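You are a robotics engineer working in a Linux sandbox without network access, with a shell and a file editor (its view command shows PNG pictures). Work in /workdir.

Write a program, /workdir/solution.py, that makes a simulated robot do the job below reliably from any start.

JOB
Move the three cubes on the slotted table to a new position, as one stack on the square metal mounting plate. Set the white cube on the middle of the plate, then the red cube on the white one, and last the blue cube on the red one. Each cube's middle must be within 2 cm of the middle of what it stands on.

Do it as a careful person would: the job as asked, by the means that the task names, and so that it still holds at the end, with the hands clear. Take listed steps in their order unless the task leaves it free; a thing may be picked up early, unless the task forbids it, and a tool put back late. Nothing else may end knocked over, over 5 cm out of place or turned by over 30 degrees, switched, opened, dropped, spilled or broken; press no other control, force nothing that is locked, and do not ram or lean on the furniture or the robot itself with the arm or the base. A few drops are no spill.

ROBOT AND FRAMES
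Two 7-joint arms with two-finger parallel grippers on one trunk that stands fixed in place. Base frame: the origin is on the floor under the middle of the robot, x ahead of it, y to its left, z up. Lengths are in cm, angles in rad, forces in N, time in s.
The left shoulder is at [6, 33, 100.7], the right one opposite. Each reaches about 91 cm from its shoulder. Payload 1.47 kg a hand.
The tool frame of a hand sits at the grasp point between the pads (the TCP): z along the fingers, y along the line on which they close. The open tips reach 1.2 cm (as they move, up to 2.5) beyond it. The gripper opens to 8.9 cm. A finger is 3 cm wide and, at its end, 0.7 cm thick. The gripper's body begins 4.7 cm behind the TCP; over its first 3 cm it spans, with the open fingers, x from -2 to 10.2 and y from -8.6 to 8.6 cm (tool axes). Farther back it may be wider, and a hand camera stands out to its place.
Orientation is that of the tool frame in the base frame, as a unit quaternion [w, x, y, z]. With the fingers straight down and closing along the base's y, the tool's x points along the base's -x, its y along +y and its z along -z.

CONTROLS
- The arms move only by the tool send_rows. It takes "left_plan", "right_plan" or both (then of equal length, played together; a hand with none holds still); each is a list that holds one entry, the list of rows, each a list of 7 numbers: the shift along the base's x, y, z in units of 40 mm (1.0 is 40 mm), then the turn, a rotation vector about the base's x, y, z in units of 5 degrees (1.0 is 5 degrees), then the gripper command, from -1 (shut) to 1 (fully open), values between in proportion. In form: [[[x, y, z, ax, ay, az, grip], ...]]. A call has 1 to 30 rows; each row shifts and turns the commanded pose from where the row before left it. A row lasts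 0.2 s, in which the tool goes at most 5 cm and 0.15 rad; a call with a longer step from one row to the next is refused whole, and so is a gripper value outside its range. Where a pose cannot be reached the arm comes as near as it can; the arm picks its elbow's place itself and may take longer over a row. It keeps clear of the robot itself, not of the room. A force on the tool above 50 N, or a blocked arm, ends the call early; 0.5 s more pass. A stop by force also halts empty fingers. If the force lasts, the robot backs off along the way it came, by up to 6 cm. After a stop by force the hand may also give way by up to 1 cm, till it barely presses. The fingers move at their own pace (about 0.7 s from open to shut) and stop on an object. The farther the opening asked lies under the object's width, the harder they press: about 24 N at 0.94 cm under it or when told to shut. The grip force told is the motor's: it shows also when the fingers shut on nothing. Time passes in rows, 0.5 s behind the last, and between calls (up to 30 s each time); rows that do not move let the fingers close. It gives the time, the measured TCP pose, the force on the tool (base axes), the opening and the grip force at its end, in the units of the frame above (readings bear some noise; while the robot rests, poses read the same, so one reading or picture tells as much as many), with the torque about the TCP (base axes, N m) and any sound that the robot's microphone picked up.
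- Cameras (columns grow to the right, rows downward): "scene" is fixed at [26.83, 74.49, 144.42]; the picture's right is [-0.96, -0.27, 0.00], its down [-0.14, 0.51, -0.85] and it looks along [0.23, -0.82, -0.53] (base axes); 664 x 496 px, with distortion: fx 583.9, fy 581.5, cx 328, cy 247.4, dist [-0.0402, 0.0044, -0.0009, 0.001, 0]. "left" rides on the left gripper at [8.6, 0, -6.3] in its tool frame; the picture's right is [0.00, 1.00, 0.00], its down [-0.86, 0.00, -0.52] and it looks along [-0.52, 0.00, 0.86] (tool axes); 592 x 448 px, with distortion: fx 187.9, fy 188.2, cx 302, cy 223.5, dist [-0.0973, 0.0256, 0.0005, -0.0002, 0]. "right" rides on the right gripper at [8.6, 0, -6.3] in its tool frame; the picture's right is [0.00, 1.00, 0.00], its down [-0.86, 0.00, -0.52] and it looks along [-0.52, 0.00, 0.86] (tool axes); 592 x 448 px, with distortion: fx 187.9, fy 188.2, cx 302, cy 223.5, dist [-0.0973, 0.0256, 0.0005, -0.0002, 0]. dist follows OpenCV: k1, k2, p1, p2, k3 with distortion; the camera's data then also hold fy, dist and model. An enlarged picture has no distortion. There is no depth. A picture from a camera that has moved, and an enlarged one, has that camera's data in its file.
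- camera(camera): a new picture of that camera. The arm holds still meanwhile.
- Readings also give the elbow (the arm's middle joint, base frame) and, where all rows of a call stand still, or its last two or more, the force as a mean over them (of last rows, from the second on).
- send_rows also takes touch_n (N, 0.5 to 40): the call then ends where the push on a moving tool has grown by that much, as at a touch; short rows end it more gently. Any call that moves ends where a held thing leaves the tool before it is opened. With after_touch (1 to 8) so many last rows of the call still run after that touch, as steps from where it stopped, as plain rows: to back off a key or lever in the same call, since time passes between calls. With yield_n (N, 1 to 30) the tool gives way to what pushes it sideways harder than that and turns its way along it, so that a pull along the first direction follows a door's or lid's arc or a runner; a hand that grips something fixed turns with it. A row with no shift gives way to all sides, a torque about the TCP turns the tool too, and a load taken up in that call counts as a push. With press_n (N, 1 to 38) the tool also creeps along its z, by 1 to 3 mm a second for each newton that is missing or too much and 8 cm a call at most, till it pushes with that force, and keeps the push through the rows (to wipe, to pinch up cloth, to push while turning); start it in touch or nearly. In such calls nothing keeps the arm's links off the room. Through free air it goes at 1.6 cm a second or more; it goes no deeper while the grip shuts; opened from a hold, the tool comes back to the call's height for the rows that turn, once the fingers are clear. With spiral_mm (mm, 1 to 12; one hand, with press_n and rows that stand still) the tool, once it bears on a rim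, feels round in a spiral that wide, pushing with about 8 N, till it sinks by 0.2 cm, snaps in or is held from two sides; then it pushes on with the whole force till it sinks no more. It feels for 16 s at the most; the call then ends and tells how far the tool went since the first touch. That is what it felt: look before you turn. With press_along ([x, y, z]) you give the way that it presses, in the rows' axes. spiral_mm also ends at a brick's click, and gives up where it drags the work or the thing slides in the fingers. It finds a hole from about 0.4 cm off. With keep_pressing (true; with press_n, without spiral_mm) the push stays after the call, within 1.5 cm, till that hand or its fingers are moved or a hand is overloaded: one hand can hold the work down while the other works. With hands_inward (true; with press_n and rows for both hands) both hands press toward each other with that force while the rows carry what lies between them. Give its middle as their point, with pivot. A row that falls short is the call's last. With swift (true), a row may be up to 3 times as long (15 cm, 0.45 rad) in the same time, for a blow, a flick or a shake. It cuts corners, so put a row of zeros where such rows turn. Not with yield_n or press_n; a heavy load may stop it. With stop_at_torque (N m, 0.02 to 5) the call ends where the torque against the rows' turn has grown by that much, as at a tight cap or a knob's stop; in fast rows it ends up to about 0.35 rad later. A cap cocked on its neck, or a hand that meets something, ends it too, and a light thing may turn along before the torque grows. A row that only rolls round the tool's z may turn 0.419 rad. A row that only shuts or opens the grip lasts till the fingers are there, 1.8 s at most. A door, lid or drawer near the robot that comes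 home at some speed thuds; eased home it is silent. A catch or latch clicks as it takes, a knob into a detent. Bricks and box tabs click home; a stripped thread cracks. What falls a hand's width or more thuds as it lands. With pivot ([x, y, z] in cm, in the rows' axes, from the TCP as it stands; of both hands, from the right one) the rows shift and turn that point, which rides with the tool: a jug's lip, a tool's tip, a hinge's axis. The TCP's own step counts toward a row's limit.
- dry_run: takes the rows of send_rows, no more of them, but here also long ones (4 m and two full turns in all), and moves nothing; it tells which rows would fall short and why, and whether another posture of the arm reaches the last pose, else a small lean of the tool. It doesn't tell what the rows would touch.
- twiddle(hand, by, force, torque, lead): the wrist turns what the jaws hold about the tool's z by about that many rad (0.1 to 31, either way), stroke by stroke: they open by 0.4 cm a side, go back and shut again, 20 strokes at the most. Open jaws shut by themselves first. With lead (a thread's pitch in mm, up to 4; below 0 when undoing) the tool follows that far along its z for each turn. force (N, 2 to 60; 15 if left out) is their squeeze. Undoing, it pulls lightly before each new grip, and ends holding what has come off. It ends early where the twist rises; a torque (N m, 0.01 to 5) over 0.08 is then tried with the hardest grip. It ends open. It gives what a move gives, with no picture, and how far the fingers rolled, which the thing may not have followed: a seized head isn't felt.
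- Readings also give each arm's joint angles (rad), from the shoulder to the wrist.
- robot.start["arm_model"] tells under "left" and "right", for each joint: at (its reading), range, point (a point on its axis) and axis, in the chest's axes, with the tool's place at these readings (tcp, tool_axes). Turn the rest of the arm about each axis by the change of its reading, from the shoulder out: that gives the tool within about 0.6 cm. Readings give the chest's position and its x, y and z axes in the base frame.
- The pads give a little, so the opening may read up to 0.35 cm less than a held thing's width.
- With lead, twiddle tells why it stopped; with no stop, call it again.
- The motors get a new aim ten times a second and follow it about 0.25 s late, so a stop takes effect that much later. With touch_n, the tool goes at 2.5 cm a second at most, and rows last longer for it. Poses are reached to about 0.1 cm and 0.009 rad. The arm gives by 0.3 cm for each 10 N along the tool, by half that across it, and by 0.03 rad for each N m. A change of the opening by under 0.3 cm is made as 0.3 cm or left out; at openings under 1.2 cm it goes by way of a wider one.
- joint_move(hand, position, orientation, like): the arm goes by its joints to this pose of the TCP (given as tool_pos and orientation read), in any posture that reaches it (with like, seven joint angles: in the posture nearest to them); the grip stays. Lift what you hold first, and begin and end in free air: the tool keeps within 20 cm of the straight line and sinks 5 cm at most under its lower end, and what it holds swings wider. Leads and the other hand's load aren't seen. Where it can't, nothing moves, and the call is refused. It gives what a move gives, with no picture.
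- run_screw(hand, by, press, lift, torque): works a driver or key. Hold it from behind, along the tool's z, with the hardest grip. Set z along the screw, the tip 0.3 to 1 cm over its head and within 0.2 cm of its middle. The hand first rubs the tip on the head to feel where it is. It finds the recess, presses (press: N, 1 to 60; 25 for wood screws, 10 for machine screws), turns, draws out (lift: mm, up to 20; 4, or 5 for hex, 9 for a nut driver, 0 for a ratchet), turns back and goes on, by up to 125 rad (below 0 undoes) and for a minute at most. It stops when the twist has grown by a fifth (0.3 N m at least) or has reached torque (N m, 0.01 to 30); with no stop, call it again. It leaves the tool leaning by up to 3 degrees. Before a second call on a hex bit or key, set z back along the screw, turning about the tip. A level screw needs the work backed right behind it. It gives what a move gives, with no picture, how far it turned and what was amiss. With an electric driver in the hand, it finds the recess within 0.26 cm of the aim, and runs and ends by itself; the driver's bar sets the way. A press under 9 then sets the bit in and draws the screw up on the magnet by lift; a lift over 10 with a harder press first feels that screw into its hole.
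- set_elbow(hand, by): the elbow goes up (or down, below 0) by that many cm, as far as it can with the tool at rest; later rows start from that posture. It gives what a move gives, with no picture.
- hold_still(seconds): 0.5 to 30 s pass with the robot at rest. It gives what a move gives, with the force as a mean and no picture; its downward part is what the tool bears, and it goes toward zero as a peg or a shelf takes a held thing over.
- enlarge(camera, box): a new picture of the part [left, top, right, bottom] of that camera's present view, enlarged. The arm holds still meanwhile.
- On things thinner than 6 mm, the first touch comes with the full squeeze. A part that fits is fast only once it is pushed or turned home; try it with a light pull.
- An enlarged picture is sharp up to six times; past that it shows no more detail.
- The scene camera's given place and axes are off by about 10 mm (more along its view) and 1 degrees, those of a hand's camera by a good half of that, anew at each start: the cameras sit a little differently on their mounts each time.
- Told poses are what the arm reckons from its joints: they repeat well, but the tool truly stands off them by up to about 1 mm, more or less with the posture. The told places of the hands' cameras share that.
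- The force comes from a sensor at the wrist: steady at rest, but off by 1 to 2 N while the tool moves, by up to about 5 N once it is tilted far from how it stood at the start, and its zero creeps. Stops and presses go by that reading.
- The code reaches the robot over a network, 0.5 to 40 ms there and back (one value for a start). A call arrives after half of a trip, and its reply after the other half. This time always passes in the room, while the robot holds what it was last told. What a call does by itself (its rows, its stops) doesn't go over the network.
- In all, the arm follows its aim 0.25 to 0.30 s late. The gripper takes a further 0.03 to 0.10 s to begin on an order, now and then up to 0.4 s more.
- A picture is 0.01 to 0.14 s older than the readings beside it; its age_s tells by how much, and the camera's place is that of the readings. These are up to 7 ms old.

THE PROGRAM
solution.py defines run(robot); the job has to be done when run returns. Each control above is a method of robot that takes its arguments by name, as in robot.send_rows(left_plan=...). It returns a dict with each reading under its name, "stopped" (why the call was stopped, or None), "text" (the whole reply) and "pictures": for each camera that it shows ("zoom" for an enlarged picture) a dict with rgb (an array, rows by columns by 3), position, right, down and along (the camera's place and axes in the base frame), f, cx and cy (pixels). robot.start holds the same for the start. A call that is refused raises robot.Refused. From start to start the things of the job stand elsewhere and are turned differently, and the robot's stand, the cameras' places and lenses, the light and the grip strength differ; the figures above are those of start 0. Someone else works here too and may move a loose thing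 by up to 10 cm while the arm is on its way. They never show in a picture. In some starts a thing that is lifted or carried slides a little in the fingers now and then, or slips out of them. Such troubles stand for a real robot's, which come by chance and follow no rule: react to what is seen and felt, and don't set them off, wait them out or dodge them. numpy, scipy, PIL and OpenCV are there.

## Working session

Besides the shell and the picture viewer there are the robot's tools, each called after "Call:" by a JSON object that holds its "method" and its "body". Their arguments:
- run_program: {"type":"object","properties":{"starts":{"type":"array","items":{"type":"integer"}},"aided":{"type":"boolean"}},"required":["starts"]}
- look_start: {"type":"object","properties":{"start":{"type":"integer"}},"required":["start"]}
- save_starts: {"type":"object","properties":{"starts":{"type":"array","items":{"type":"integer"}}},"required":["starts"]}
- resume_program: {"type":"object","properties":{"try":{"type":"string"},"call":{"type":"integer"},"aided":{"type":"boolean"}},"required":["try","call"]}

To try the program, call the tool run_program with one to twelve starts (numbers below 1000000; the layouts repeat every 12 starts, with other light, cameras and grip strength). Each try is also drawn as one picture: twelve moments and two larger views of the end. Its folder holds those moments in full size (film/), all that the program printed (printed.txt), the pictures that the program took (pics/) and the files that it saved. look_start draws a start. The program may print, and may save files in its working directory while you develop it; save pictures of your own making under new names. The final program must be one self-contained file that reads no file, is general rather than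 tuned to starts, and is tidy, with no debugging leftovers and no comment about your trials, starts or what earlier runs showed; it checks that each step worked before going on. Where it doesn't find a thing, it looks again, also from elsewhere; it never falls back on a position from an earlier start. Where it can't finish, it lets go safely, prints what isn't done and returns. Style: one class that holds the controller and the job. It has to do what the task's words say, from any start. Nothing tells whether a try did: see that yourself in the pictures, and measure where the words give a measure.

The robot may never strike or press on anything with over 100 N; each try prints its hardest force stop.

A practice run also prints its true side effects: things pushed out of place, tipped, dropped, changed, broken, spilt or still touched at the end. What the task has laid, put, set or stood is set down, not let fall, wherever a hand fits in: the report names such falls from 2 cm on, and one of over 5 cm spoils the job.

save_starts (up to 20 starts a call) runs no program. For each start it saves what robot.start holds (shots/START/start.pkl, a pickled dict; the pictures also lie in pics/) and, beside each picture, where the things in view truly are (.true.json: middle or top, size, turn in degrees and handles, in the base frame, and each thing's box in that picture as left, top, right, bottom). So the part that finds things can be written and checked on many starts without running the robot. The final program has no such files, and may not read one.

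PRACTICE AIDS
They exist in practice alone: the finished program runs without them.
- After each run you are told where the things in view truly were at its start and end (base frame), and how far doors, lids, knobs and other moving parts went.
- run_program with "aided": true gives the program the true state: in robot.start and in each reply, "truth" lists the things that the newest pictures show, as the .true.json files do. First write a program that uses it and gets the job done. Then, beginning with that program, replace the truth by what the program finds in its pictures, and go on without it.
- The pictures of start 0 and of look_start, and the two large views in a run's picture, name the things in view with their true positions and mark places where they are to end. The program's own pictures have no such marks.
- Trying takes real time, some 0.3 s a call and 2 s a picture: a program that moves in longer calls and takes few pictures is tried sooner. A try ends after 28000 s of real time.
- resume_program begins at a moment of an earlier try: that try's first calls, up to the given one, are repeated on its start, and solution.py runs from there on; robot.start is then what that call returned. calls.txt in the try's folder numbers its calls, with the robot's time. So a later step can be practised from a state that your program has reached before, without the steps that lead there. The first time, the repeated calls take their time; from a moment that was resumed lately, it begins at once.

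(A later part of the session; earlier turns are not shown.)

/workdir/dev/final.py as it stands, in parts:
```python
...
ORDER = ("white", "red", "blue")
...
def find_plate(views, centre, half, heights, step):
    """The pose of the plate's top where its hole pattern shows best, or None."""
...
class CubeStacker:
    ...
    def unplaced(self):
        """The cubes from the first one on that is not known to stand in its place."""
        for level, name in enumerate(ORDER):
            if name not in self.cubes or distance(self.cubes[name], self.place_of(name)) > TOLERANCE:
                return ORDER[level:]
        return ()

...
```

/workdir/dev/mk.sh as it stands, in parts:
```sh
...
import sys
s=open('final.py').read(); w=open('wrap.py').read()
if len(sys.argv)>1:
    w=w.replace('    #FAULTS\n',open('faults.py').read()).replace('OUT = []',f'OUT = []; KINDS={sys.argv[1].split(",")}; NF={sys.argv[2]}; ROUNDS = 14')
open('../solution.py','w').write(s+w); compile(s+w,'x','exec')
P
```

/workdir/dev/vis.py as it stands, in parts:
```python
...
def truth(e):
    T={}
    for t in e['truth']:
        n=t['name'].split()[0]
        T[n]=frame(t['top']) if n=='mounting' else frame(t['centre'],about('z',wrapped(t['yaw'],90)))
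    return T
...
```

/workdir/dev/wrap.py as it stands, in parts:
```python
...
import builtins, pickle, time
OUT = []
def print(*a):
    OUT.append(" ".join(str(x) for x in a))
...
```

View /workdir/runs/007_start13/film.png

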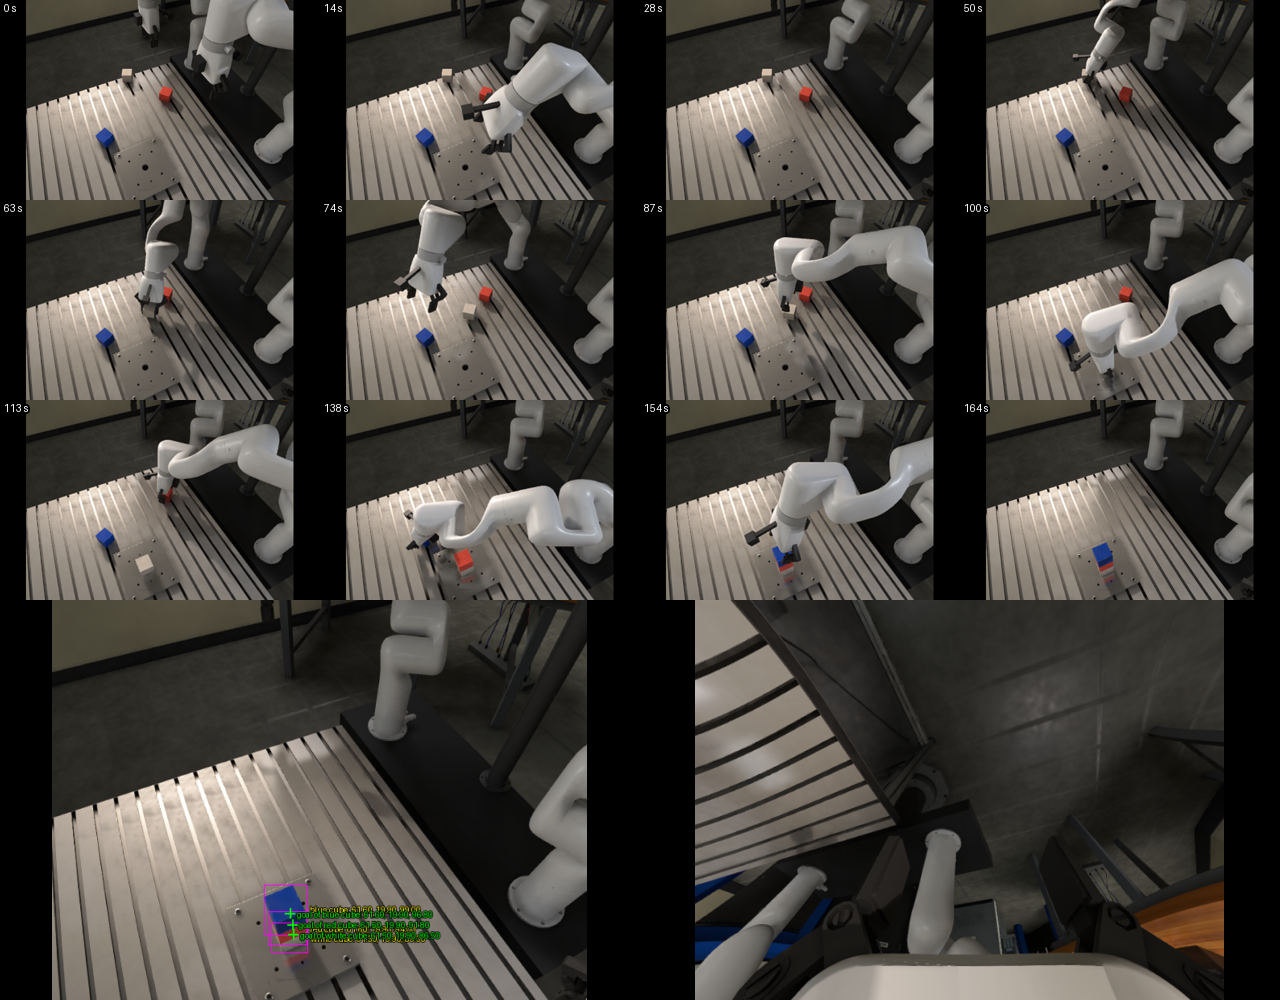

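```bash
cd /workdir/dev; cat > faults2.py <<'P'
    # ---- fault injection for the fallback paths
    def mode(self):
        if not hasattr(self, "_mode"):
            self._mode = None
            y = self.robot.start["left_tool_pos"]
            self._mode = KINDS[int(self.robot.start["pictures"]["scene"]["rgb"].sum()) % len(KINDS)]
            self.fails = 0
            print("FAULT mode", self._mode)
        return self._mode
    def first_views(self):
        for k, views in enumerate(super().first_views()):
            if self.mode() == "noplate":
                p = find_plate(views, np.array([60, 0]), 55, np.arange(70, 100, 2.5), 0.2)
                print("FAULT view", k, None if p is None else p[:3, 3], self.robot.truth["mounting"]["top"])
                if k < 6: continue
            yield views
    def scan(self, hand, names, point, radius):
        if self.mode() == "nocube" and "blue" in names and "red" not in self.unplaced() and "red" in self.cubes:
            names = [n for n in names if n != "blue"]; self.hide = True
        if getattr(self, "hide", False): names = [n for n in names if n != "blue"]
        return super().scan(hand, names, point, radius)
    def check_place(self, name, pose, on_stack):
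        if self.mode() == "letgo" and self.fails < 2 * (ORDER.index(name) + 1):
            self.fails += 1; raise RuntimeError("injected failure while holding")
        return super().check_place(name, pose, on_stack)
P
cat > mk2.sh <<'P'
#!/bin/bash
cd /workdir/dev
python - "$@" <<'Q'
import sys
s=open('final.py').read(); w=open('wrap.py').read()
w=w.replace('    #FAULTS\n',open('faults2.py').read()).replace('OUT = []',f'OUT = []; KINDS={sys.argv[1].split(",")}')
open('../solution.py','w').write(s+w); compile(s+w,'x','exec')
Q
P
chmod +x mk2.sh; ./mk2.sh noplate,nocube,letgo; tail -5 ../solution.py
```

```text
    finally:
        print("time", job.state["time_s"], "cpu", round(time.process_time() - t), "calls", job.robot.n)
        open("out.txt", "w").write("\n".join(OUT) + "\n")
        pickle.dump(job.log, open("log.pkl", "wb"))
        builtins.print("\n".join(l for l in OUT if l.startswith(("Setback", "The stack", "Not done", "time", "FAULT"))))
```

Call:
{"method": "run_program", "body": {"starts": [0,1,2,3,4,5,6,7,8], "aided": true}}

```text
start 0: the program ran to its end; ended at 258 s after 183 calls; force stops 0; side effects: none; picture: runs/009_start0/film.png
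truly, at the start (base frame, cm): white cube middle [77.6, -14.1, 87.5], turned -173.0 degrees; mounting plate top [61.5, 24.8, 86.5], turned 90.0 degrees; red cube middle [47.8, 1.6, 87.5], turned 73.0 degrees; blue cube middle [76.9, -2.1, 87.5], turned 156.0 degrees
truly, at the end (base frame, cm): white cube middle [61.6, 24.7, 89.0], turned 180.0 degrees; mounting plate top [61.5, 24.8, 86.5], turned 90.0 degrees; red cube middle [61.6, 24.7, 94.0], turned 90.0 degrees; blue cube middle [76.9, -2.1, 87.5], turned 156.0 degrees
truly, parts that move: feeder power switch turns from -12 (shut) to 12 (open) degrees: -12 at the start, -12 to -12 on the way, -12 at the end; hopper lid turns from 0 (shut) to 110 (open) degrees: -0 at the start, -0 to -0 on the way, -0 at the end
FAULT mode nocube
Setback: the blue cube is not where it was
Not done: these cubes are not in their places: blue
time 257.7 cpu 21 calls 183

start 1: the program ran to its end; ended at 169 s after 136 calls; force stops 0; side effects: none; picture: runs/009_start1/film.png
truly, at the start (base frame, cm): white cube middle [51.5, -27.7, 87.5], turned 66.0 degrees; mounting plate top [61.5, 19.9, 86.5], turned 90.0 degrees; red cube middle [39.1, -7.8, 87.5], turned 132.0 degrees; blue cube middle [71.6, 2.2, 87.5], turned -65.0 degrees
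truly, at the end (base frame, cm): white cube middle [61.4, 19.9, 89.0], turned -179.0 degrees; mounting plate top [61.5, 19.9, 86.5], turned 90.0 degrees; red cube middle [61.4, 19.9, 94.0], turned -179.0 degrees; blue cube middle [61.4, 19.8, 99.0], turned 0.0 degrees
FAULT mode noplate
FAULT view 0 [62.  18.4 87.5] [61.5, 19.9, 86.5]
FAULT view 1 [62.  18.4 87.5] [61.5, 19.9, 86.5]
FAULT view 2 [62.  18.4 87.5] [61.5, 19.9, 86.5]
FAULT view 3 [62.  18.4 87.5] [61.5, 19.9, 86.5]
FAULT view 4 [62.  18.4 87.5] [61.5, 19.9, 86.5]
FAULT view 5 [62.  18.4 87.5] [61.5, 19.9, 86.5]
FAULT view 6 [62.  18.4 87.5] [61.5, 19.9, 86.5]
The stack stands. Off the middle of what they stand on: white 0.1 cm, red 0.2 cm, blue 0.0 cm
time 168.6 cpu 28 calls 136

start 2: the program ran to its end; ended at 179 s after 143 calls; force stops 0; side effects: none; picture: runs/009_start2/film.png
truly, at the start (base frame, cm): white cube middle [67.2, -22.8, 87.5], turned -106.0 degrees; mounting plate top [66.5, 24.9, 86.5], turned 90.0 degrees; red cube middle [81.3, 11.1, 87.5], turned 155.0 degrees; blue cube middle [43.7, 0.8, 87.5], turned 105.0 degrees
truly, at the end (base frame, cm): white cube middle [66.5, 24.7, 89.0], turned 0.0 degrees; mounting plate top [66.5, 24.9, 86.5], turned 90.0 degrees; red cube middle [66.4, 24.6, 94.0], turned -179.0 degrees; blue cube middle [66.3, 24.6, 99.0], turned -179.0 degrees
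FAULT mode noplate
FAULT view 0 [67. 24. 90.] [66.5, 24.9, 86.5]
FAULT view 1 [67. 24. 90.] [66.5, 24.9, 86.5]
FAULT view 2 [67. 24. 90.] [66.5, 24.9, 86.5]
FAULT view 3 [66.4 25.2 87.5] [66.5, 24.9, 86.5]
FAULT view 4 [67. 24. 90.] [66.5, 24.9, 86.5]
FAULT view 5 [66.8 24.  90. ] [66.5, 24.9, 86.5]
FAULT view 6 [66.8 24.  90. ] [66.5, 24.9, 86.5]
The stack stands. Off the middle of what they stand on: white 0.1 cm, red 0.2 cm, blue 0.1 cm
time 178.9 cpu 28 calls 143

start 3: the program ran to its end; ended at 241 s after 153 calls; force stops 0; side effects: none; picture: runs/009_start3/film.png
truly, at the start (base frame, cm): white cube middle [58.2, -8.7, 87.5], turned 0.0 degrees; mounting plate top [56.5, 24.8, 86.5], turned 90.0 degrees; red cube middle [73.7, -6.9, 87.5], turned 108.0 degrees; blue cube middle [35.0, -16.5, 87.5], turned 159.0 degrees
truly, at the end (base frame, cm): white cube middle [56.5, 24.7, 89.0], turned 0.0 degrees; mounting plate top [56.5, 24.8, 86.5], turned 90.0 degrees; red cube middle [56.6, 24.7, 94.0], turned -180.0 degrees; blue cube middle [35.0, -16.5, 87.5], turned 159.0 degrees
truly, parts that move: feeder power switch turns from -12 (shut) to 12 (open) degrees: -12 at the start, -12 to -12 on the way, -12 at the end; hopper lid turns from 0 (shut) to 110 (open) degrees: -0 at the start, -0 to -0 on the way, -0 at the end
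FAULT mode nocube
Setback: the blue cube is not where it was
Not done: these cubes are not in their places: blue
time 241.3 cpu 14 calls 153

start 4: the program ran to its end; ended at 229 s after 170 calls; force stops 0; side effects: none; picture: runs/009_start4/film.png
truly, at the start (base frame, cm): white cube middle [58.7, -25.6, 87.5], turned -67.0 degrees; mounting plate top [56.5, 19.9, 86.5], turned 90.0 degrees; red cube middle [59.8, -6.2, 87.5], turned -93.0 degrees; blue cube middle [61.0, -14.0, 87.5], turned -55.0 degrees
truly, at the end (base frame, cm): white cube middle [56.5, 19.9, 89.0], turned 0.0 degrees; mounting plate top [56.5, 19.9, 86.5], turned 90.0 degrees; red cube middle [56.6, 19.8, 94.0], turned 0.0 degrees; blue cube middle [56.6, 19.8, 99.0], turned 0.0 degrees
FAULT mode letgo
Setback: injected failure while holding
Setback: injected failure while holding
Setback: injected failure while holding
Setback: injected failure while holding
Setback: injected failure while holding
Setback: injected failure while holding
The stack stands. Off the middle of what they stand on: white 0.0 cm, red 0.2 cm, blue 0.1 cm
time 228.6 cpu 25 calls 170

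start 5: the program ran to its end; ended at 254 s after 165 calls; force stops 0; side effects: none; picture: runs/009_start5/film.png
truly, at the start (base frame, cm): white cube middle [64.0, -21.5, 87.5], turned 31.0 degrees; mounting plate top [61.5, 24.9, 86.5], turned 90.0 degrees; red cube middle [47.7, -21.9, 87.5], turned -119.0 degrees; blue cube middle [78.7, -11.8, 87.5], turned -54.0 degrees
truly, at the end (base frame, cm): white cube middle [61.5, 25.0, 89.0], turned 90.0 degrees; mounting plate top [61.5, 24.9, 86.5], turned 90.0 degrees; red cube middle [61.5, 24.9, 94.0], turned -89.0 degrees; blue cube middle [78.7, -11.8, 87.5], turned -54.0 degrees
truly, parts that move: feeder power switch turns from -12 (shut) to 12 (open) degrees: -12 at the start, -12 to -12 on the way, -12 at the end; hopper lid turns from 0 (shut) to 110 (open) degrees: -0 at the start, -0 to -0 on the way, -0 at the end
FAULT mode nocube
Setback: the blue cube is not where it was
Not done: these cubes are not in their places: blue
time 254.0 cpu 15 calls 165

start 6: the program ran to its end; ended at 266 s after 190 calls; force stops 0; side effects: none; picture: runs/009_start6/film.png
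truly, at the start (base frame, cm): white cube middle [83.8, -9.3, 87.5], turned 37.0 degrees; mounting plate top [66.5, 24.9, 86.5], turned 90.0 degrees; red cube middle [51.1, 5.0, 87.5], turned 136.0 degrees; blue cube middle [62.7, -22.9, 87.5], turned 169.0 degrees
truly, at the end (base frame, cm): white cube middle [66.5, 24.9, 89.0], turned 0.0 degrees; mounting plate top [66.5, 24.9, 86.5], turned 90.0 degrees; red cube middle [66.5, 24.9, 94.0], turned 179.0 degrees; blue cube middle [66.5, 24.8, 99.0], turned -90.0 degrees
FAULT mode letgo
Setback: injected failure while holding
Setback: injected failure while holding
Setback: injected failure while holding
Setback: injected failure while holding
Setback: injected failure while holding
Setback: injected failure while holding
The stack stands. Off the middle of what they stand on: white 0.0 cm, red 0.0 cm, blue 0.1 cm
time 266.0 cpu 28 calls 190

start 7: the program ran to its end; ended at 146 s after 111 calls; force stops 0; side effects: none; picture: runs/009_start7/film.png
truly, at the start (base frame, cm): white cube middle [58.3, -4.6, 87.5], turned -149.0 degrees; mounting plate top [61.5, 24.9, 86.5], turned 90.0 degrees; red cube middle [41.2, 7.5, 87.5], turned -113.0 degrees; blue cube middle [56.1, -14.7, 87.5], turned -51.0 degrees
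truly, at the end (base frame, cm): white cube middle [61.5, 24.9, 89.0], turned -90.0 degrees; mounting plate top [61.5, 24.9, 86.5], turned 90.0 degrees; red cube middle [61.6, 24.9, 94.0], turned -90.0 degrees; blue cube middle [61.6, 24.9, 99.0], turned 0.0 degrees
FAULT mode noplate
FAULT view 0 [61.2 24.4 85. ] [61.5, 24.9, 86.5]
FAULT view 1 [61.4 26.  87.5] [61.5, 24.9, 86.5]
FAULT view 2 [62.8 23.8 87.5] [61.5, 24.9, 86.5]
FAULT view 3 [62.2 25.  85. ] [61.5, 24.9, 86.5]
FAULT view 4 [62.8 23.8 87.5] [61.5, 24.9, 86.5]
FAULT view 5 [61.8 24.8 87.5] [61.5, 24.9, 86.5]
FAULT view 6 [62.8 23.8 87.5] [61.5, 24.9, 86.5]
The stack stands. Off the middle of what they stand on: white 0.0 cm, red 0.1 cm, blue 0.1 cm
time 146.3 cpu 24 calls 111

start 8: the program ran to its end; ended at 265 s after 181 calls; force stops 0; side effects: none; picture: runs/009_start8/film.png
truly, at the start (base frame, cm): white cube middle [49.9, -3.2, 87.5], turned -16.0 degrees; mounting plate top [61.5, 24.8, 86.5], turned 90.0 degrees; red cube middle [73.9, -2.7, 87.5], turned 39.0 degrees; blue cube middle [53.3, -19.5, 87.5], turned 5.0 degrees
truly, at the end (base frame, cm): white cube middle [61.5, 24.8, 89.0], turned 0.0 degrees; mounting plate top [61.5, 24.8, 86.5], turned 90.0 degrees; red cube middle [61.6, 24.9, 94.0], turned 89.0 degrees; blue cube middle [61.7, 24.9, 99.0], turned 89.0 degrees
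FAULT mode letgo
Setback: injected failure while holding
Setback: injected failure while holding
Setback: injected failure while holding
Setback: injected failure while holding
Setback: injected failure while holding
Setback: injected failure while holding
The stack stands. Off the middle of what they stand on: white 0.2 cm, red 0.2 cm, blue 0.4 cm
time 265.3 cpu 26 calls 181
```

```bash
cd /workdir; cp dev/final.py solution.py; python -c "import solution; print('ok')"; grep -n "truth\|open(\|pickle" solution.py
```

```text
ok
```

Call:
{"method": "run_program", "body": {"starts": [1300,1301,1302,1303,1304,1305,1306,1307,1308,1309,1310,1311]}}

```text
start 1300: the program ran to its end; ended at 134 s after 96 calls; force stops 0; side effects: none; picture: runs/010_start1300/film.png
truly, at the start (base frame, cm): white cube middle [58.7, -25.6, 87.5], turned -67.0 degrees; mounting plate top [56.5, 19.9, 86.5], turned 90.0 degrees; red cube middle [59.8, -6.2, 87.5], turned -93.0 degrees; blue cube middle [61.0, -14.0, 87.5], turned -55.0 degrees
truly, at the end (base frame, cm): white cube middle [56.4, 20.0, 89.0], turned 0.0 degrees; mounting plate top [56.5, 19.9, 86.5], turned 90.0 degrees; red cube middle [56.5, 20.1, 94.0], turned 0.0 degrees; blue cube middle [56.5, 20.1, 99.0], turned 0.0 degrees
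The stack stands. Off the middle of what they stand on: white 0.2 cm, red 0.0 cm, blue 0.1 cm

start 1301: the program ran to its end; ended at 181 s after 124 calls; force stops 0; side effects: none; picture: runs/010_start1301/film.png
truly, at the start (base frame, cm): white cube middle [64.0, -21.5, 87.5], turned 31.0 degrees; mounting plate top [61.5, 24.9, 86.5], turned 90.0 degrees; red cube middle [47.7, -21.9, 87.5], turned -119.0 degrees; blue cube middle [78.7, -11.8, 87.5], turned -54.0 degrees
truly, at the end (base frame, cm): white cube middle [61.5, 24.9, 89.0], turned 90.0 degrees; mounting plate top [61.5, 24.9, 86.5], turned 90.0 degrees; red cube middle [61.5, 24.9, 94.0], turned -90.0 degrees; blue cube middle [61.5, 24.9, 99.0], turned 0.0 degrees
The stack stands. Off the middle of what they stand on: white 0.1 cm, red 0.1 cm, blue 0.1 cm

start 1302: the program ran to its end; ended at 192 s after 147 calls; force stops 0; side effects: none; picture: runs/010_start1302/film.png
truly, at the start (base frame, cm): white cube middle [83.8, -9.3, 87.5], turned 37.0 degrees; mounting plate top [66.5, 24.8, 86.5], turned 90.0 degrees; red cube middle [51.1, 4.9, 87.5], turned 136.0 degrees; blue cube middle [62.7, -22.9, 87.5], turned 169.0 degrees
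truly, at the end (base frame, cm): white cube middle [66.5, 24.9, 89.0], turned 0.0 degrees; mounting plate top [66.5, 24.8, 86.5], turned 90.0 degrees; red cube middle [66.6, 24.8, 94.0], turned -180.0 degrees; blue cube middle [66.6, 24.7, 99.0], turned -90.0 degrees
The stack stands. Off the middle of what they stand on: white 0.1 cm, red 0.1 cm, blue 0.1 cm

start 1303: the program ran to its end; ended at 129 s after 94 calls; force stops 0; side effects: none; picture: runs/010_start1303/film.png
truly, at the start (base frame, cm): white cube middle [58.3, -4.6, 87.5], turned -149.0 degrees; mounting plate top [61.5, 24.9, 86.5], turned 90.0 degrees; red cube middle [41.2, 7.5, 87.5], turned -113.0 degrees; blue cube middle [56.1, -14.7, 87.5], turned -51.0 degrees
truly, at the end (base frame, cm): white cube middle [61.6, 24.8, 89.0], turned -90.0 degrees; mounting plate top [61.5, 24.9, 86.5], turned 90.0 degrees; red cube middle [61.6, 24.9, 94.0], turned -89.0 degrees; blue cube middle [61.6, 24.9, 99.0], turned 0.0 degrees
The stack stands. Off the middle of what they stand on: white 0.1 cm, red 0.2 cm, blue 0.2 cm

start 1304: the program ran to its end; ended at 130 s after 97 calls; force stops 0; side effects: none; picture: runs/010_start1304/film.png
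truly, at the start (base frame, cm): white cube middle [49.9, -3.2, 87.5], turned -16.0 degrees; mounting plate top [61.5, 24.8, 86.5], turned 90.0 degrees; red cube middle [73.9, -2.7, 87.5], turned 39.0 degrees; blue cube middle [53.3, -19.5, 87.5], turned 5.0 degrees
truly, at the end (base frame, cm): white cube middle [61.5, 24.8, 89.0], turned 1.0 degrees; mounting plate top [61.5, 24.8, 86.5], turned 90.0 degrees; red cube middle [61.4, 24.7, 94.0], turned 92.0 degrees; blue cube middle [61.4, 24.6, 99.0], turned 92.0 degrees
The stack stands. Off the middle of what they stand on: white 0.1 cm, red 0.0 cm, blue 0.2 cm

start 1305: the program ran to its end; ended at 130 s after 98 calls; force stops 0; side effects: none; picture: runs/010_start1305/film.png
truly, at the start (base frame, cm): white cube middle [48.4, -12.3, 87.5], turned -77.0 degrees; mounting plate top [56.5, 19.8, 86.5], turned 90.0 degrees; red cube middle [47.7, 4.3, 87.5], turned 16.0 degrees; blue cube middle [57.5, -9.9, 87.5], turned 154.0 degrees
truly, at the end (base frame, cm): white cube middle [56.6, 19.8, 89.0], turned -90.0 degrees; mounting plate top [56.5, 19.8, 86.5], turned 90.0 degrees; red cube middle [56.7, 19.9, 94.0], turned 89.0 degrees; blue cube middle [56.8, 19.9, 99.0], turned 179.0 degrees
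The stack stands. Off the middle of what they stand on: white 0.2 cm, red 0.1 cm, blue 0.2 cm

start 1306: the program ran to its end; ended at 135 s after 101 calls; force stops 0; side effects: none; picture: runs/010_start1306/film.png
truly, at the start (base frame, cm): white cube middle [46.6, -10.1, 87.5], turned -93.0 degrees; mounting plate top [56.5, 24.9, 86.5], turned 90.0 degrees; red cube middle [63.7, 0.4, 87.5], turned 117.0 degrees; blue cube middle [31.3, -8.1, 87.5], turned -133.0 degrees
truly, at the end (base frame, cm): white cube middle [56.5, 24.9, 89.0], turned -90.0 degrees; mounting plate top [56.5, 24.9, 86.5], turned 90.0 degrees; red cube middle [56.5, 24.8, 94.0], turned 180.0 degrees; blue cube middle [56.6, 24.7, 99.0], turned -90.0 degrees
The stack stands. Off the middle of what they stand on: white 0.1 cm, red 0.1 cm, blue 0.1 cm

start 1307: the program ran to its end; ended at 133 s after 94 calls; force stops 0; side effects: none; picture: runs/010_start1307/film.png
truly, at the start (base frame, cm): white cube middle [78.1, -25.8, 87.5], turned 94.0 degrees; mounting plate top [56.5, 19.9, 86.5], turned 90.0 degrees; red cube middle [33.5, 2.7, 87.5], turned -91.0 degrees; blue cube middle [41.7, -1.4, 87.5], turned -89.0 degrees
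truly, at the end (base frame, cm): white cube middle [56.6, 19.8, 89.0], turned 179.0 degrees; mounting plate top [56.5, 19.9, 86.5], turned 90.0 degrees; red cube middle [56.6, 19.7, 94.0], turned -91.0 degrees; blue cube middle [56.7, 19.6, 99.0], turned -91.0 degrees
The stack stands. Off the middle of what they stand on: white 0.1 cm, red 0.0 cm, blue 0.2 cm

start 1308: the program ran to its end; ended at 166 s after 129 calls; force stops 0; side effects: none; picture: runs/010_start1308/film.png
truly, at the start (base frame, cm): white cube middle [77.6, -14.1, 87.5], turned -173.0 degrees; mounting plate top [61.5, 24.9, 86.5], turned 90.0 degrees; red cube middle [47.8, 1.6, 87.5], turned 73.0 degrees; blue cube middle [76.9, -2.1, 87.5], turned 156.0 degrees
truly, at the end (base frame, cm): white cube middle [61.5, 24.9, 89.0], turned -90.0 degrees; mounting plate top [61.5, 24.9, 86.5], turned 90.0 degrees; red cube middle [61.5, 24.9, 94.0], turned 89.0 degrees; blue cube middle [61.6, 24.9, 99.0], turned 179.0 degrees
The stack stands. Off the middle of what they stand on: white 0.0 cm, red 0.1 cm, blue 0.1 cm

start 1309: the program ran to its end; ended at 132 s after 96 calls; force stops 0; side effects: none; picture: runs/010_start1309/film.png
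truly, at the start (base frame, cm): white cube middle [51.5, -27.7, 87.5], turned 66.0 degrees; mounting plate top [61.5, 19.9, 86.5], turned 90.0 degrees; red cube middle [39.1, -7.8, 87.5], turned 132.0 degrees; blue cube middle [71.6, 2.2, 87.5], turned -65.0 degrees
truly, at the end (base frame, cm): white cube middle [61.6, 19.7, 89.0], turned 90.0 degrees; mounting plate top [61.5, 19.9, 86.5], turned 90.0 degrees; red cube middle [61.7, 19.7, 94.0], turned 180.0 degrees; blue cube middle [61.7, 19.6, 99.0], turned -1.0 degrees
The stack stands. Off the middle of what they stand on: white 0.1 cm, red 0.1 cm, blue 0.2 cm

start 1310: the program ran to its end; ended at 157 s after 125 calls; force stops 0; side effects: none; picture: runs/010_start1310/film.png
truly, at the start (base frame, cm): white cube middle [67.2, -22.8, 87.5], turned -106.0 degrees; mounting plate top [66.5, 24.9, 86.5], turned 90.0 degrees; red cube middle [81.3, 11.1, 87.5], turned 155.0 degrees; blue cube middle [43.7, 0.8, 87.5], turned 105.0 degrees
truly, at the end (base frame, cm): white cube middle [66.5, 24.9, 89.0], turned 0.0 degrees; mounting plate top [66.5, 24.9, 86.5], turned 90.0 degrees; red cube middle [66.4, 24.8, 94.0], turned -180.0 degrees; blue cube middle [66.4, 24.8, 99.0], turned -180.0 degrees
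The stack stands. Off the middle of what they stand on: white 0.1 cm, red 0.1 cm, blue 0.2 cm

start 1311: the program ran to its end; ended at 141 s after 98 calls; force stops 0; side effects: none; picture: runs/010_start1311/film.png
truly, at the start (base frame, cm): white cube middle [58.2, -8.7, 87.5], turned 0.0 degrees; mounting plate top [56.5, 24.9, 86.5], turned 90.0 degrees; red cube middle [73.7, -6.9, 87.5], turned 108.0 degrees; blue cube middle [35.0, -16.5, 87.5], turned 159.0 degrees
truly, at the end (base frame, cm): white cube middle [56.5, 24.9, 89.0], turned 0.0 degrees; mounting plate top [56.5, 24.9, 86.5], turned 90.0 degrees; red cube middle [56.6, 24.9, 94.0], turned 179.0 degrees; blue cube middle [56.7, 24.9, 99.0], turned 179.0 degrees
The stack stands. Off the middle of what they stand on: white 0.2 cm, red 0.1 cm, blue 0.2 cm
```

View /workdir/runs/010_start1302/film.png

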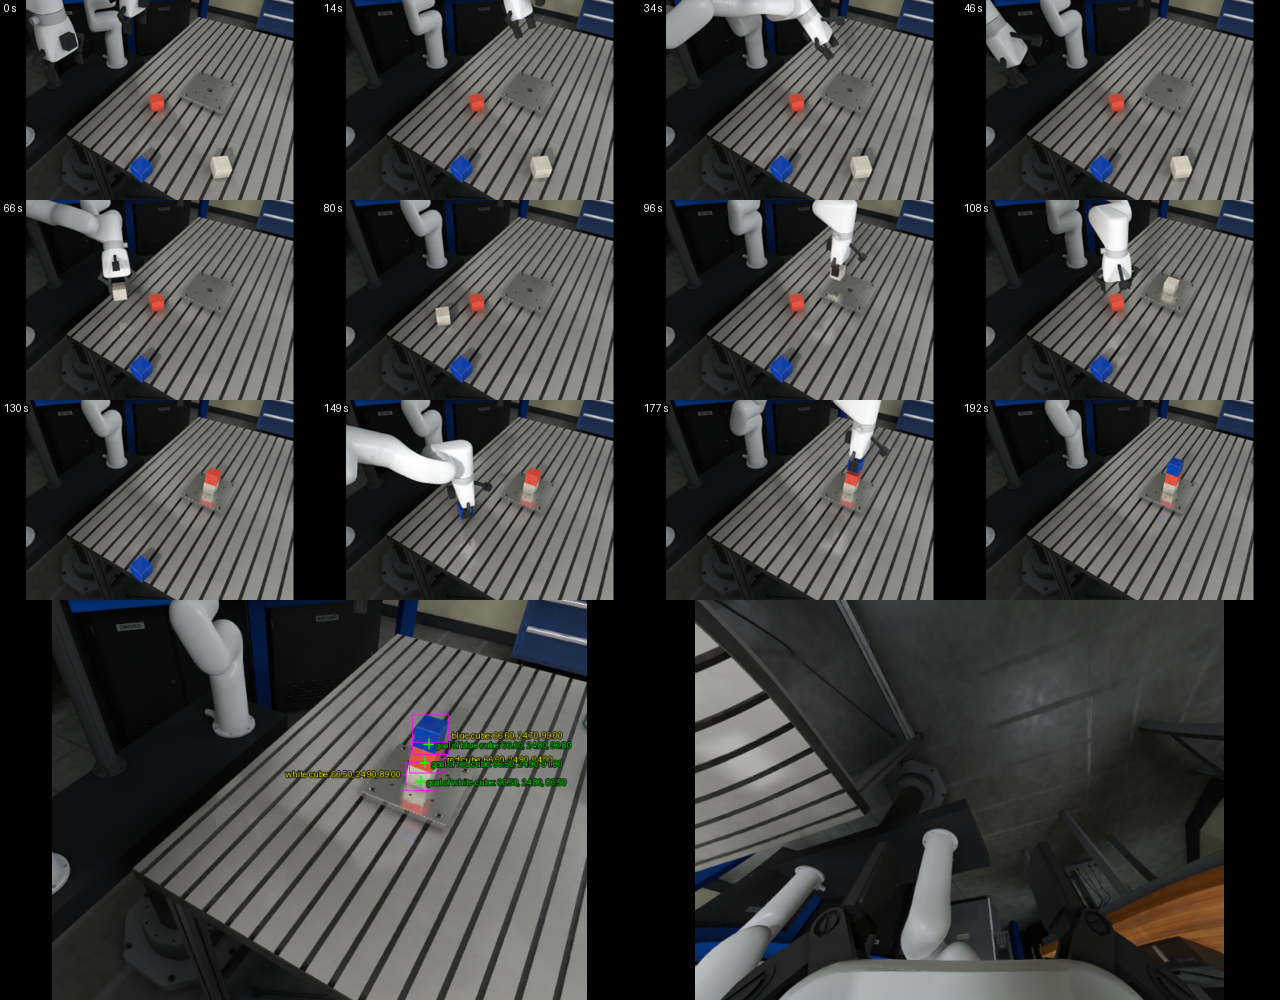

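Call:
{"method": "run_program", "body": {"starts": [48213,730114,9175,265528,551909,88346,412007,999120,37405,640226,173451,820336]}}

```text
start 48213: the program ran to its end; ended at 131 s after 99 calls; force stops 0; side effects: none; picture: runs/011_start48213/film.png
truly, at the start (base frame, cm): white cube middle [48.4, -12.3, 87.5], turned -77.0 degrees; mounting plate top [56.5, 19.8, 86.5], turned 90.0 degrees; red cube middle [47.7, 4.3, 87.5], turned 16.0 degrees; blue cube middle [57.5, -9.9, 87.5], turned 154.0 degrees
truly, at the end (base frame, cm): white cube middle [56.6, 19.8, 89.0], turned -91.0 degrees; mounting plate top [56.5, 19.8, 86.5], turned 90.0 degrees; red cube middle [56.7, 19.8, 94.0], turned 88.0 degrees; blue cube middle [56.8, 19.8, 99.0], turned 178.0 degrees
The stack stands. Off the middle of what they stand on: white 0.1 cm, red 0.1 cm, blue 0.2 cm

start 730114: the program ran to its end; ended at 136 s after 101 calls; force stops 0; side effects: none; picture: runs/011_start730114/film.png
truly, at the start (base frame, cm): white cube middle [46.6, -10.1, 87.5], turned -93.0 degrees; mounting plate top [56.5, 24.9, 86.5], turned 90.0 degrees; red cube middle [63.7, 0.4, 87.5], turned 117.0 degrees; blue cube middle [31.3, -8.1, 87.5], turned -133.0 degrees
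truly, at the end (base frame, cm): white cube middle [56.5, 24.9, 89.0], turned -90.0 degrees; mounting plate top [56.5, 24.9, 86.5], turned 90.0 degrees; red cube middle [56.6, 24.8, 94.0], turned -180.0 degrees; blue cube middle [56.6, 24.8, 99.0], turned -90.0 degrees
The stack stands. Off the middle of what they stand on: white 0.1 cm, red 0.1 cm, blue 0.2 cm

start 9175: the program ran to its end; ended at 126 s after 94 calls; force stops 0; side effects: none; picture: runs/011_start9175/film.png
truly, at the start (base frame, cm): white cube middle [58.3, -4.6, 87.5], turned -149.0 degrees; mounting plate top [61.5, 24.8, 86.5], turned 90.0 degrees; red cube middle [41.2, 7.5, 87.5], turned -113.0 degrees; blue cube middle [56.1, -14.8, 87.5], turned -51.0 degrees
truly, at the end (base frame, cm): white cube middle [61.6, 24.9, 89.0], turned -90.0 degrees; mounting plate top [61.5, 24.8, 86.5], turned 90.0 degrees; red cube middle [61.6, 25.0, 94.0], turned -90.0 degrees; blue cube middle [61.7, 25.0, 99.0], turned 0.0 degrees
The stack stands. Off the middle of what they stand on: white 0.1 cm, red 0.1 cm, blue 0.2 cm

start 265528: the program ran to its end; ended at 130 s after 98 calls; force stops 0; side effects: none; picture: runs/011_start265528/film.png
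truly, at the start (base frame, cm): white cube middle [58.7, -25.6, 87.5], turned -67.0 degrees; mounting plate top [56.5, 19.9, 86.5], turned 90.0 degrees; red cube middle [59.8, -6.2, 87.5], turned -93.0 degrees; blue cube middle [61.0, -14.0, 87.5], turned -55.0 degrees
truly, at the end (base frame, cm): white cube middle [56.7, 19.8, 89.0], turned 0.0 degrees; mounting plate top [56.5, 19.9, 86.5], turned 90.0 degrees; red cube middle [56.7, 19.6, 94.0], turned 0.0 degrees; blue cube middle [56.7, 19.5, 99.0], turned -1.0 degrees
The stack stands. Off the middle of what they stand on: white 0.2 cm, red 0.1 cm, blue 0.1 cm

start 551909: the program ran to its end; ended at 173 s after 124 calls; force stops 0; side effects: none; picture: runs/011_start551909/film.png
truly, at the start (base frame, cm): white cube middle [64.0, -21.5, 87.5], turned 31.0 degrees; mounting plate top [61.5, 24.8, 86.5], turned 90.0 degrees; red cube middle [47.7, -21.9, 87.5], turned -119.0 degrees; blue cube middle [78.7, -11.8, 87.5], turned -54.0 degrees
truly, at the end (base frame, cm): white cube middle [61.5, 24.9, 89.0], turned 90.0 degrees; mounting plate top [61.5, 24.8, 86.5], turned 90.0 degrees; red cube middle [61.5, 24.9, 94.0], turned -90.0 degrees; blue cube middle [61.5, 24.9, 99.0], turned 0.0 degrees
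The stack stands. Off the middle of what they stand on: white 0.0 cm, red 0.1 cm, blue 0.2 cm

start 88346: the program ran to its end; ended at 158 s after 125 calls; force stops 0; side effects: none; picture: runs/011_start88346/film.png
truly, at the start (base frame, cm): white cube middle [67.2, -22.8, 87.5], turned -106.0 degrees; mounting plate top [66.5, 24.9, 86.5], turned 90.0 degrees; red cube middle [81.3, 11.1, 87.5], turned 155.0 degrees; blue cube middle [43.7, 0.8, 87.5], turned 105.0 degrees
truly, at the end (base frame, cm): white cube middle [66.6, 24.8, 89.0], turned 0.0 degrees; mounting plate top [66.5, 24.9, 86.5], turned 90.0 degrees; red cube middle [66.5, 24.8, 94.0], turned -180.0 degrees; blue cube middle [66.6, 24.9, 99.0], turned -179.0 degrees
The stack stands. Off the middle of what they stand on: white 0.1 cm, red 0.2 cm, blue 0.3 cm

start 412007: the program ran to its end; ended at 133 s after 94 calls; force stops 0; side effects: none; picture: runs/011_start412007/film.png
truly, at the start (base frame, cm): white cube middle [78.1, -25.8, 87.5], turned 93.0 degrees; mounting plate top [56.5, 19.8, 86.5], turned 90.0 degrees; red cube middle [33.5, 2.7, 87.5], turned -91.0 degrees; blue cube middle [41.7, -1.4, 87.5], turned -89.0 degrees
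truly, at the end (base frame, cm): white cube middle [56.5, 19.9, 89.0], turned -180.0 degrees; mounting plate top [56.5, 19.8, 86.5], turned 90.0 degrees; red cube middle [56.6, 20.1, 94.0], turned -90.0 degrees; blue cube middle [56.7, 20.1, 99.0], turned 1.0 degrees
The stack stands. Off the middle of what they stand on: white 0.1 cm, red 0.2 cm, blue 0.2 cm

start 999120: the program ran to its end; ended at 167 s after 127 calls; force stops 0; side effects: none; picture: runs/011_start999120/film.png
truly, at the start (base frame, cm): white cube middle [77.6, -14.1, 87.5], turned -173.0 degrees; mounting plate top [61.5, 24.9, 86.5], turned 90.0 degrees; red cube middle [47.8, 1.6, 87.5], turned 73.0 degrees; blue cube middle [76.9, -2.1, 87.5], turned 156.0 degrees
truly, at the end (base frame, cm): white cube middle [61.4, 24.8, 89.0], turned 0.0 degrees; mounting plate top [61.5, 24.9, 86.5], turned 90.0 degrees; red cube middle [61.4, 24.8, 94.0], turned 90.0 degrees; blue cube middle [61.4, 24.8, 99.0], turned 179.0 degrees
The stack stands. Off the middle of what they stand on: white 0.1 cm, red 0.1 cm, blue 0.1 cm

start 37405: the program ran to its end; ended at 156 s after 117 calls; force stops 0; side effects: none; picture: runs/011_start37405/film.png
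truly, at the start (base frame, cm): white cube middle [51.5, -27.7, 87.5], turned 66.0 degrees; mounting plate top [61.5, 19.9, 86.5], turned 90.0 degrees; red cube middle [39.1, -7.8, 87.5], turned 132.0 degrees; blue cube middle [71.6, 2.2, 87.5], turned -65.0 degrees
truly, at the end (base frame, cm): white cube middle [61.5, 19.8, 89.0], turned -180.0 degrees; mounting plate top [61.5, 19.9, 86.5], turned 90.0 degrees; red cube middle [61.6, 19.8, 94.0], turned 180.0 degrees; blue cube middle [61.6, 19.8, 99.0], turned 0.0 degrees
The stack stands. Off the middle of what they stand on: white 0.0 cm, red 0.1 cm, blue 0.0 cm

start 640226: the program ran to its end; ended at 154 s after 125 calls; force stops 0; side effects: none; picture: runs/011_start640226/film.png
truly, at the start (base frame, cm): white cube middle [67.2, -22.8, 87.5], turned -106.0 degrees; mounting plate top [66.5, 24.9, 86.5], turned 90.0 degrees; red cube middle [81.3, 11.1, 87.5], turned 155.0 degrees; blue cube middle [43.7, 0.8, 87.5], turned 105.0 degrees
truly, at the end (base frame, cm): white cube middle [66.6, 24.8, 89.0], turned 0.0 degrees; mounting plate top [66.5, 24.9, 86.5], turned 90.0 degrees; red cube middle [66.7, 25.0, 94.0], turned -180.0 degrees; blue cube middle [66.9, 25.0, 99.0], turned -180.0 degrees
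The stack stands. Off the middle of what they stand on: white 0.1 cm, red 0.2 cm, blue 0.3 cm

start 173451: the program ran to its end; ended at 144 s after 98 calls; force stops 0; side effects: none; picture: runs/011_start173451/film.png
truly, at the start (base frame, cm): white cube middle [58.2, -8.7, 87.5], turned 0.0 degrees; mounting plate top [56.5, 24.9, 86.5], turned 90.0 degrees; red cube middle [73.7, -6.9, 87.5], turned 108.0 degrees; blue cube middle [35.0, -16.5, 87.5], turned 159.0 degrees
truly, at the end (base frame, cm): white cube middle [56.5, 24.9, 89.0], turned 0.0 degrees; mounting plate top [56.5, 24.9, 86.5], turned 90.0 degrees; red cube middle [56.7, 24.8, 94.0], turned -180.0 degrees; blue cube middle [56.8, 24.6, 99.0], turned -179.0 degrees
The stack stands. Off the middle of what they stand on: white 0.2 cm, red 0.3 cm, blue 0.2 cm

start 820336: the program ran to its end; ended at 133 s after 98 calls; force stops 0; side effects: none; picture: runs/011_start820336/film.png
truly, at the start (base frame, cm): white cube middle [58.7, -25.6, 87.5], turned -67.0 degrees; mounting plate top [56.5, 19.9, 86.5], turned 90.0 degrees; red cube middle [59.8, -6.2, 87.5], turned -93.0 degrees; blue cube middle [61.0, -14.0, 87.5], turned -55.0 degrees
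truly, at the end (base frame, cm): white cube middle [56.4, 19.9, 89.0], turned 0.0 degrees; mounting plate top [56.5, 19.9, 86.5], turned 90.0 degrees; red cube middle [56.4, 19.9, 94.0], turned 0.0 degrees; blue cube middle [56.4, 19.9, 99.0], turned 0.0 degrees
The stack stands. Off the middle of what they stand on: white 0.1 cm, red 0.2 cm, blue 0.2 cm
```

Call:
{"method": "run_program", "body": {"starts": [500000,500001,500002,500003,500004,500005,500006,500007,500008,500009,500010,500011]}}

```text
start 500000: the program ran to its end; ended at 136 s after 98 calls; force stops 0; side effects: none; picture: runs/012_start500000/film.png
truly, at the start (base frame, cm): white cube middle [49.9, -3.2, 87.5], turned -16.0 degrees; mounting plate top [61.5, 24.9, 86.5], turned 90.0 degrees; red cube middle [73.9, -2.7, 87.5], turned 39.0 degrees; blue cube middle [53.3, -19.5, 87.5], turned 5.0 degrees
truly, at the end (base frame, cm): white cube middle [61.5, 24.8, 89.0], turned 0.0 degrees; mounting plate top [61.5, 24.9, 86.5], turned 90.0 degrees; red cube middle [61.4, 24.7, 94.0], turned 90.0 degrees; blue cube middle [61.3, 24.7, 99.0], turned 91.0 degrees
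The stack stands. Off the middle of what they stand on: white 0.1 cm, red 0.0 cm, blue 0.1 cm

start 500001: the program ran to its end; ended at 130 s after 99 calls; force stops 0; side effects: none; picture: runs/012_start500001/film.png
truly, at the start (base frame, cm): white cube middle [48.4, -12.3, 87.5], turned -77.0 degrees; mounting plate top [56.5, 19.9, 86.5], turned 90.0 degrees; red cube middle [47.7, 4.3, 87.5], turned 16.0 degrees; blue cube middle [57.5, -9.9, 87.5], turned 154.0 degrees
truly, at the end (base frame, cm): white cube middle [56.4, 19.9, 89.0], turned -90.0 degrees; mounting plate top [56.5, 19.9, 86.5], turned 90.0 degrees; red cube middle [56.3, 19.8, 94.0], turned 89.0 degrees; blue cube middle [56.3, 19.7, 99.0], turned 180.0 degrees
The stack stands. Off the middle of what they stand on: white 0.1 cm, red 0.1 cm, blue 0.1 cm

start 500002: the program ran to its end; ended at 127 s after 100 calls; force stops 0; side effects: none; picture: runs/012_start500002/film.png
truly, at the start (base frame, cm): white cube middle [46.6, -10.1, 87.5], turned -93.0 degrees; mounting plate top [56.5, 24.9, 86.5], turned 90.0 degrees; red cube middle [63.7, 0.4, 87.5], turned 117.0 degrees; blue cube middle [31.3, -8.1, 87.5], turned -133.0 degrees
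truly, at the end (base frame, cm): white cube middle [56.5, 24.8, 89.0], turned -90.0 degrees; mounting plate top [56.5, 24.9, 86.5], turned 90.0 degrees; red cube middle [56.5, 24.7, 94.0], turned 180.0 degrees; blue cube middle [56.5, 24.6, 99.0], turned -91.0 degrees
The stack stands. Off the middle of what they stand on: white 0.1 cm, red 0.1 cm, blue 0.0 cm

start 500003: the program ran to its end; ended at 128 s after 98 calls; force stops 0; side effects: none; picture: runs/012_start500003/film.png
truly, at the start (base frame, cm): white cube middle [78.1, -25.8, 87.5], turned 94.0 degrees; mounting plate top [56.5, 19.9, 86.5], turned 90.0 degrees; red cube middle [33.5, 2.7, 87.5], turned -91.0 degrees; blue cube middle [41.7, -1.4, 87.5], turned -89.0 degrees
truly, at the end (base frame, cm): white cube middle [56.4, 20.0, 89.0], turned -180.0 degrees; mounting plate top [56.5, 19.9, 86.5], turned 90.0 degrees; red cube middle [56.4, 19.9, 94.0], turned -90.0 degrees; blue cube middle [56.6, 19.9, 99.0], turned -90.0 degrees
The stack stands. Off the middle of what they stand on: white 0.2 cm, red 0.0 cm, blue 0.2 cm

start 500004: the program ran to its end; ended at 173 s after 128 calls; force stops 0; side effects: none; picture: runs/012_start500004/film.png
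truly, at the start (base frame, cm): white cube middle [77.6, -14.1, 87.5], turned -173.0 degrees; mounting plate top [61.5, 24.9, 86.5], turned 90.0 degrees; red cube middle [47.8, 1.6, 87.5], turned 73.0 degrees; blue cube middle [76.9, -2.1, 87.5], turned 156.0 degrees
truly, at the end (base frame, cm): white cube middle [61.6, 24.9, 89.0], turned -90.0 degrees; mounting plate top [61.5, 24.9, 86.5], turned 90.0 degrees; red cube middle [61.6, 25.1, 94.0], turned 91.0 degrees; blue cube middle [61.6, 25.1, 99.0], turned -179.0 degrees
The stack stands. Off the middle of what they stand on: white 0.1 cm, red 0.2 cm, blue 0.2 cm

start 500005: the program ran to its end; ended at 130 s after 96 calls; force stops 0; side effects: none; picture: runs/012_start500005/film.png
truly, at the start (base frame, cm): white cube middle [51.5, -27.7, 87.5], turned 66.0 degrees; mounting plate top [61.5, 19.9, 86.5], turned 90.0 degrees; red cube middle [39.1, -7.8, 87.5], turned 132.0 degrees; blue cube middle [71.6, 2.2, 87.5], turned -65.0 degrees
truly, at the end (base frame, cm): white cube middle [61.5, 20.0, 89.0], turned 90.0 degrees; mounting plate top [61.5, 19.9, 86.5], turned 90.0 degrees; red cube middle [61.6, 19.9, 94.0], turned 180.0 degrees; blue cube middle [61.5, 19.9, 99.0], turned -1.0 degrees
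The stack stands. Off the middle of what they stand on: white 0.3 cm, red 0.2 cm, blue 0.1 cm

start 500006: the program ran to its end; ended at 158 s after 126 calls; force stops 0; side effects: none; picture: runs/012_start500006/film.png
truly, at the start (base frame, cm): white cube middle [67.2, -22.8, 87.5], turned -106.0 degrees; mounting plate top [66.5, 24.9, 86.5], turned 90.0 degrees; red cube middle [81.3, 11.1, 87.5], turned 155.0 degrees; blue cube middle [43.7, 0.8, 87.5], turned 105.0 degrees
truly, at the end (base frame, cm): white cube middle [66.5, 24.9, 89.0], turned 0.0 degrees; mounting plate top [66.5, 24.9, 86.5], turned 90.0 degrees; red cube middle [66.4, 24.9, 94.0], turned -180.0 degrees; blue cube middle [66.3, 25.1, 99.0], turned 180.0 degrees
The stack stands. Off the middle of what they stand on: white 0.0 cm, red 0.2 cm, blue 0.4 cm

start 500007: the program ran to its end; ended at 146 s after 98 calls; force stops 0; side effects: none; picture: runs/012_start500007/film.png
truly, at the start (base frame, cm): white cube middle [58.2, -8.7, 87.5], turned 0.0 degrees; mounting plate top [56.5, 24.9, 86.5], turned 90.0 degrees; red cube middle [73.7, -6.9, 87.5], turned 108.0 degrees; blue cube middle [35.0, -16.5, 87.5], turned 159.0 degrees
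truly, at the end (base frame, cm): white cube middle [56.5, 24.8, 89.0], turned 0.0 degrees; mounting plate top [56.5, 24.9, 86.5], turned 90.0 degrees; red cube middle [56.5, 24.8, 94.0], turned 180.0 degrees; blue cube middle [56.5, 24.8, 99.0], turned -180.0 degrees
The stack stands. Off the middle of what they stand on: white 0.0 cm, red 0.1 cm, blue 0.1 cm

start 500008: the program ran to its end; ended at 131 s after 98 calls; force stops 0; side effects: none; picture: runs/012_start500008/film.png
truly, at the start (base frame, cm): white cube middle [58.7, -25.6, 87.5], turned -67.0 degrees; mounting plate top [56.5, 19.9, 86.5], turned 90.0 degrees; red cube middle [59.8, -6.2, 87.5], turned -93.0 degrees; blue cube middle [61.0, -14.0, 87.5], turned -55.0 degrees
truly, at the end (base frame, cm): white cube middle [56.5, 19.9, 89.0], turned 0.0 degrees; mounting plate top [56.5, 19.9, 86.5], turned 90.0 degrees; red cube middle [56.4, 20.0, 94.0], turned 0.0 degrees; blue cube middle [56.5, 20.0, 99.0], turned 0.0 degrees
The stack stands. Off the middle of what they stand on: white 0.1 cm, red 0.1 cm, blue 0.1 cm

start 500009: the program ran to its end; ended at 175 s after 124 calls; force stops 0; side effects: none; picture: runs/012_start500009/film.png
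truly, at the start (base frame, cm): white cube middle [64.0, -21.5, 87.5], turned 31.0 degrees; mounting plate top [61.5, 24.9, 86.5], turned 90.0 degrees; red cube middle [47.7, -21.9, 87.5], turned -119.0 degrees; blue cube middle [78.7, -11.8, 87.5], turned -54.0 degrees
truly, at the end (base frame, cm): white cube middle [61.3, 24.9, 89.0], turned 91.0 degrees; mounting plate top [61.5, 24.9, 86.5], turned 90.0 degrees; red cube middle [61.3, 24.9, 94.0], turned -89.0 degrees; blue cube middle [61.3, 24.9, 99.0], turned 1.0 degrees
The stack stands. Off the middle of what they stand on: white 0.2 cm, red 0.0 cm, blue 0.0 cm

start 500010: the program ran to its end; ended at 194 s after 145 calls; force stops 0; side effects: none; picture: runs/012_start500010/film.png
truly, at the start (base frame, cm): white cube middle [83.8, -9.3, 87.5], turned 37.0 degrees; mounting plate top [66.5, 24.9, 86.5], turned 90.0 degrees; red cube middle [51.1, 5.0, 87.5], turned 136.0 degrees; blue cube middle [62.7, -22.9, 87.5], turned 169.0 degrees
truly, at the end (base frame, cm): white cube middle [66.5, 24.9, 89.0], turned 0.0 degrees; mounting plate top [66.5, 24.9, 86.5], turned 90.0 degrees; red cube middle [66.5, 24.8, 94.0], turned 179.0 degrees; blue cube middle [66.6, 24.8, 99.0], turned -90.0 degrees
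The stack stands. Off the middle of what they stand on: white 0.0 cm, red 0.2 cm, blue 0.3 cm

start 500011: the program ran to its end; ended at 131 s after 94 calls; force stops 0; side effects: none; picture: runs/012_start500011/film.png
truly, at the start (base frame, cm): white cube middle [58.3, -4.6, 87.5], turned -149.0 degrees; mounting plate top [61.5, 24.9, 86.5], turned 90.0 degrees; red cube middle [41.2, 7.5, 87.5], turned -113.0 degrees; blue cube middle [56.1, -14.7, 87.5], turned -51.0 degrees
truly, at the end (base frame, cm): white cube middle [61.4, 24.8, 89.0], turned -90.0 degrees; mounting plate top [61.5, 24.9, 86.5], turned 90.0 degrees; red cube middle [61.5, 24.8, 94.0], turned -90.0 degrees; blue cube middle [61.5, 24.8, 99.0], turned 0.0 degrees
The stack stands. Off the middle of what they stand on: white 0.0 cm, red 0.1 cm, blue 0.1 cm
```

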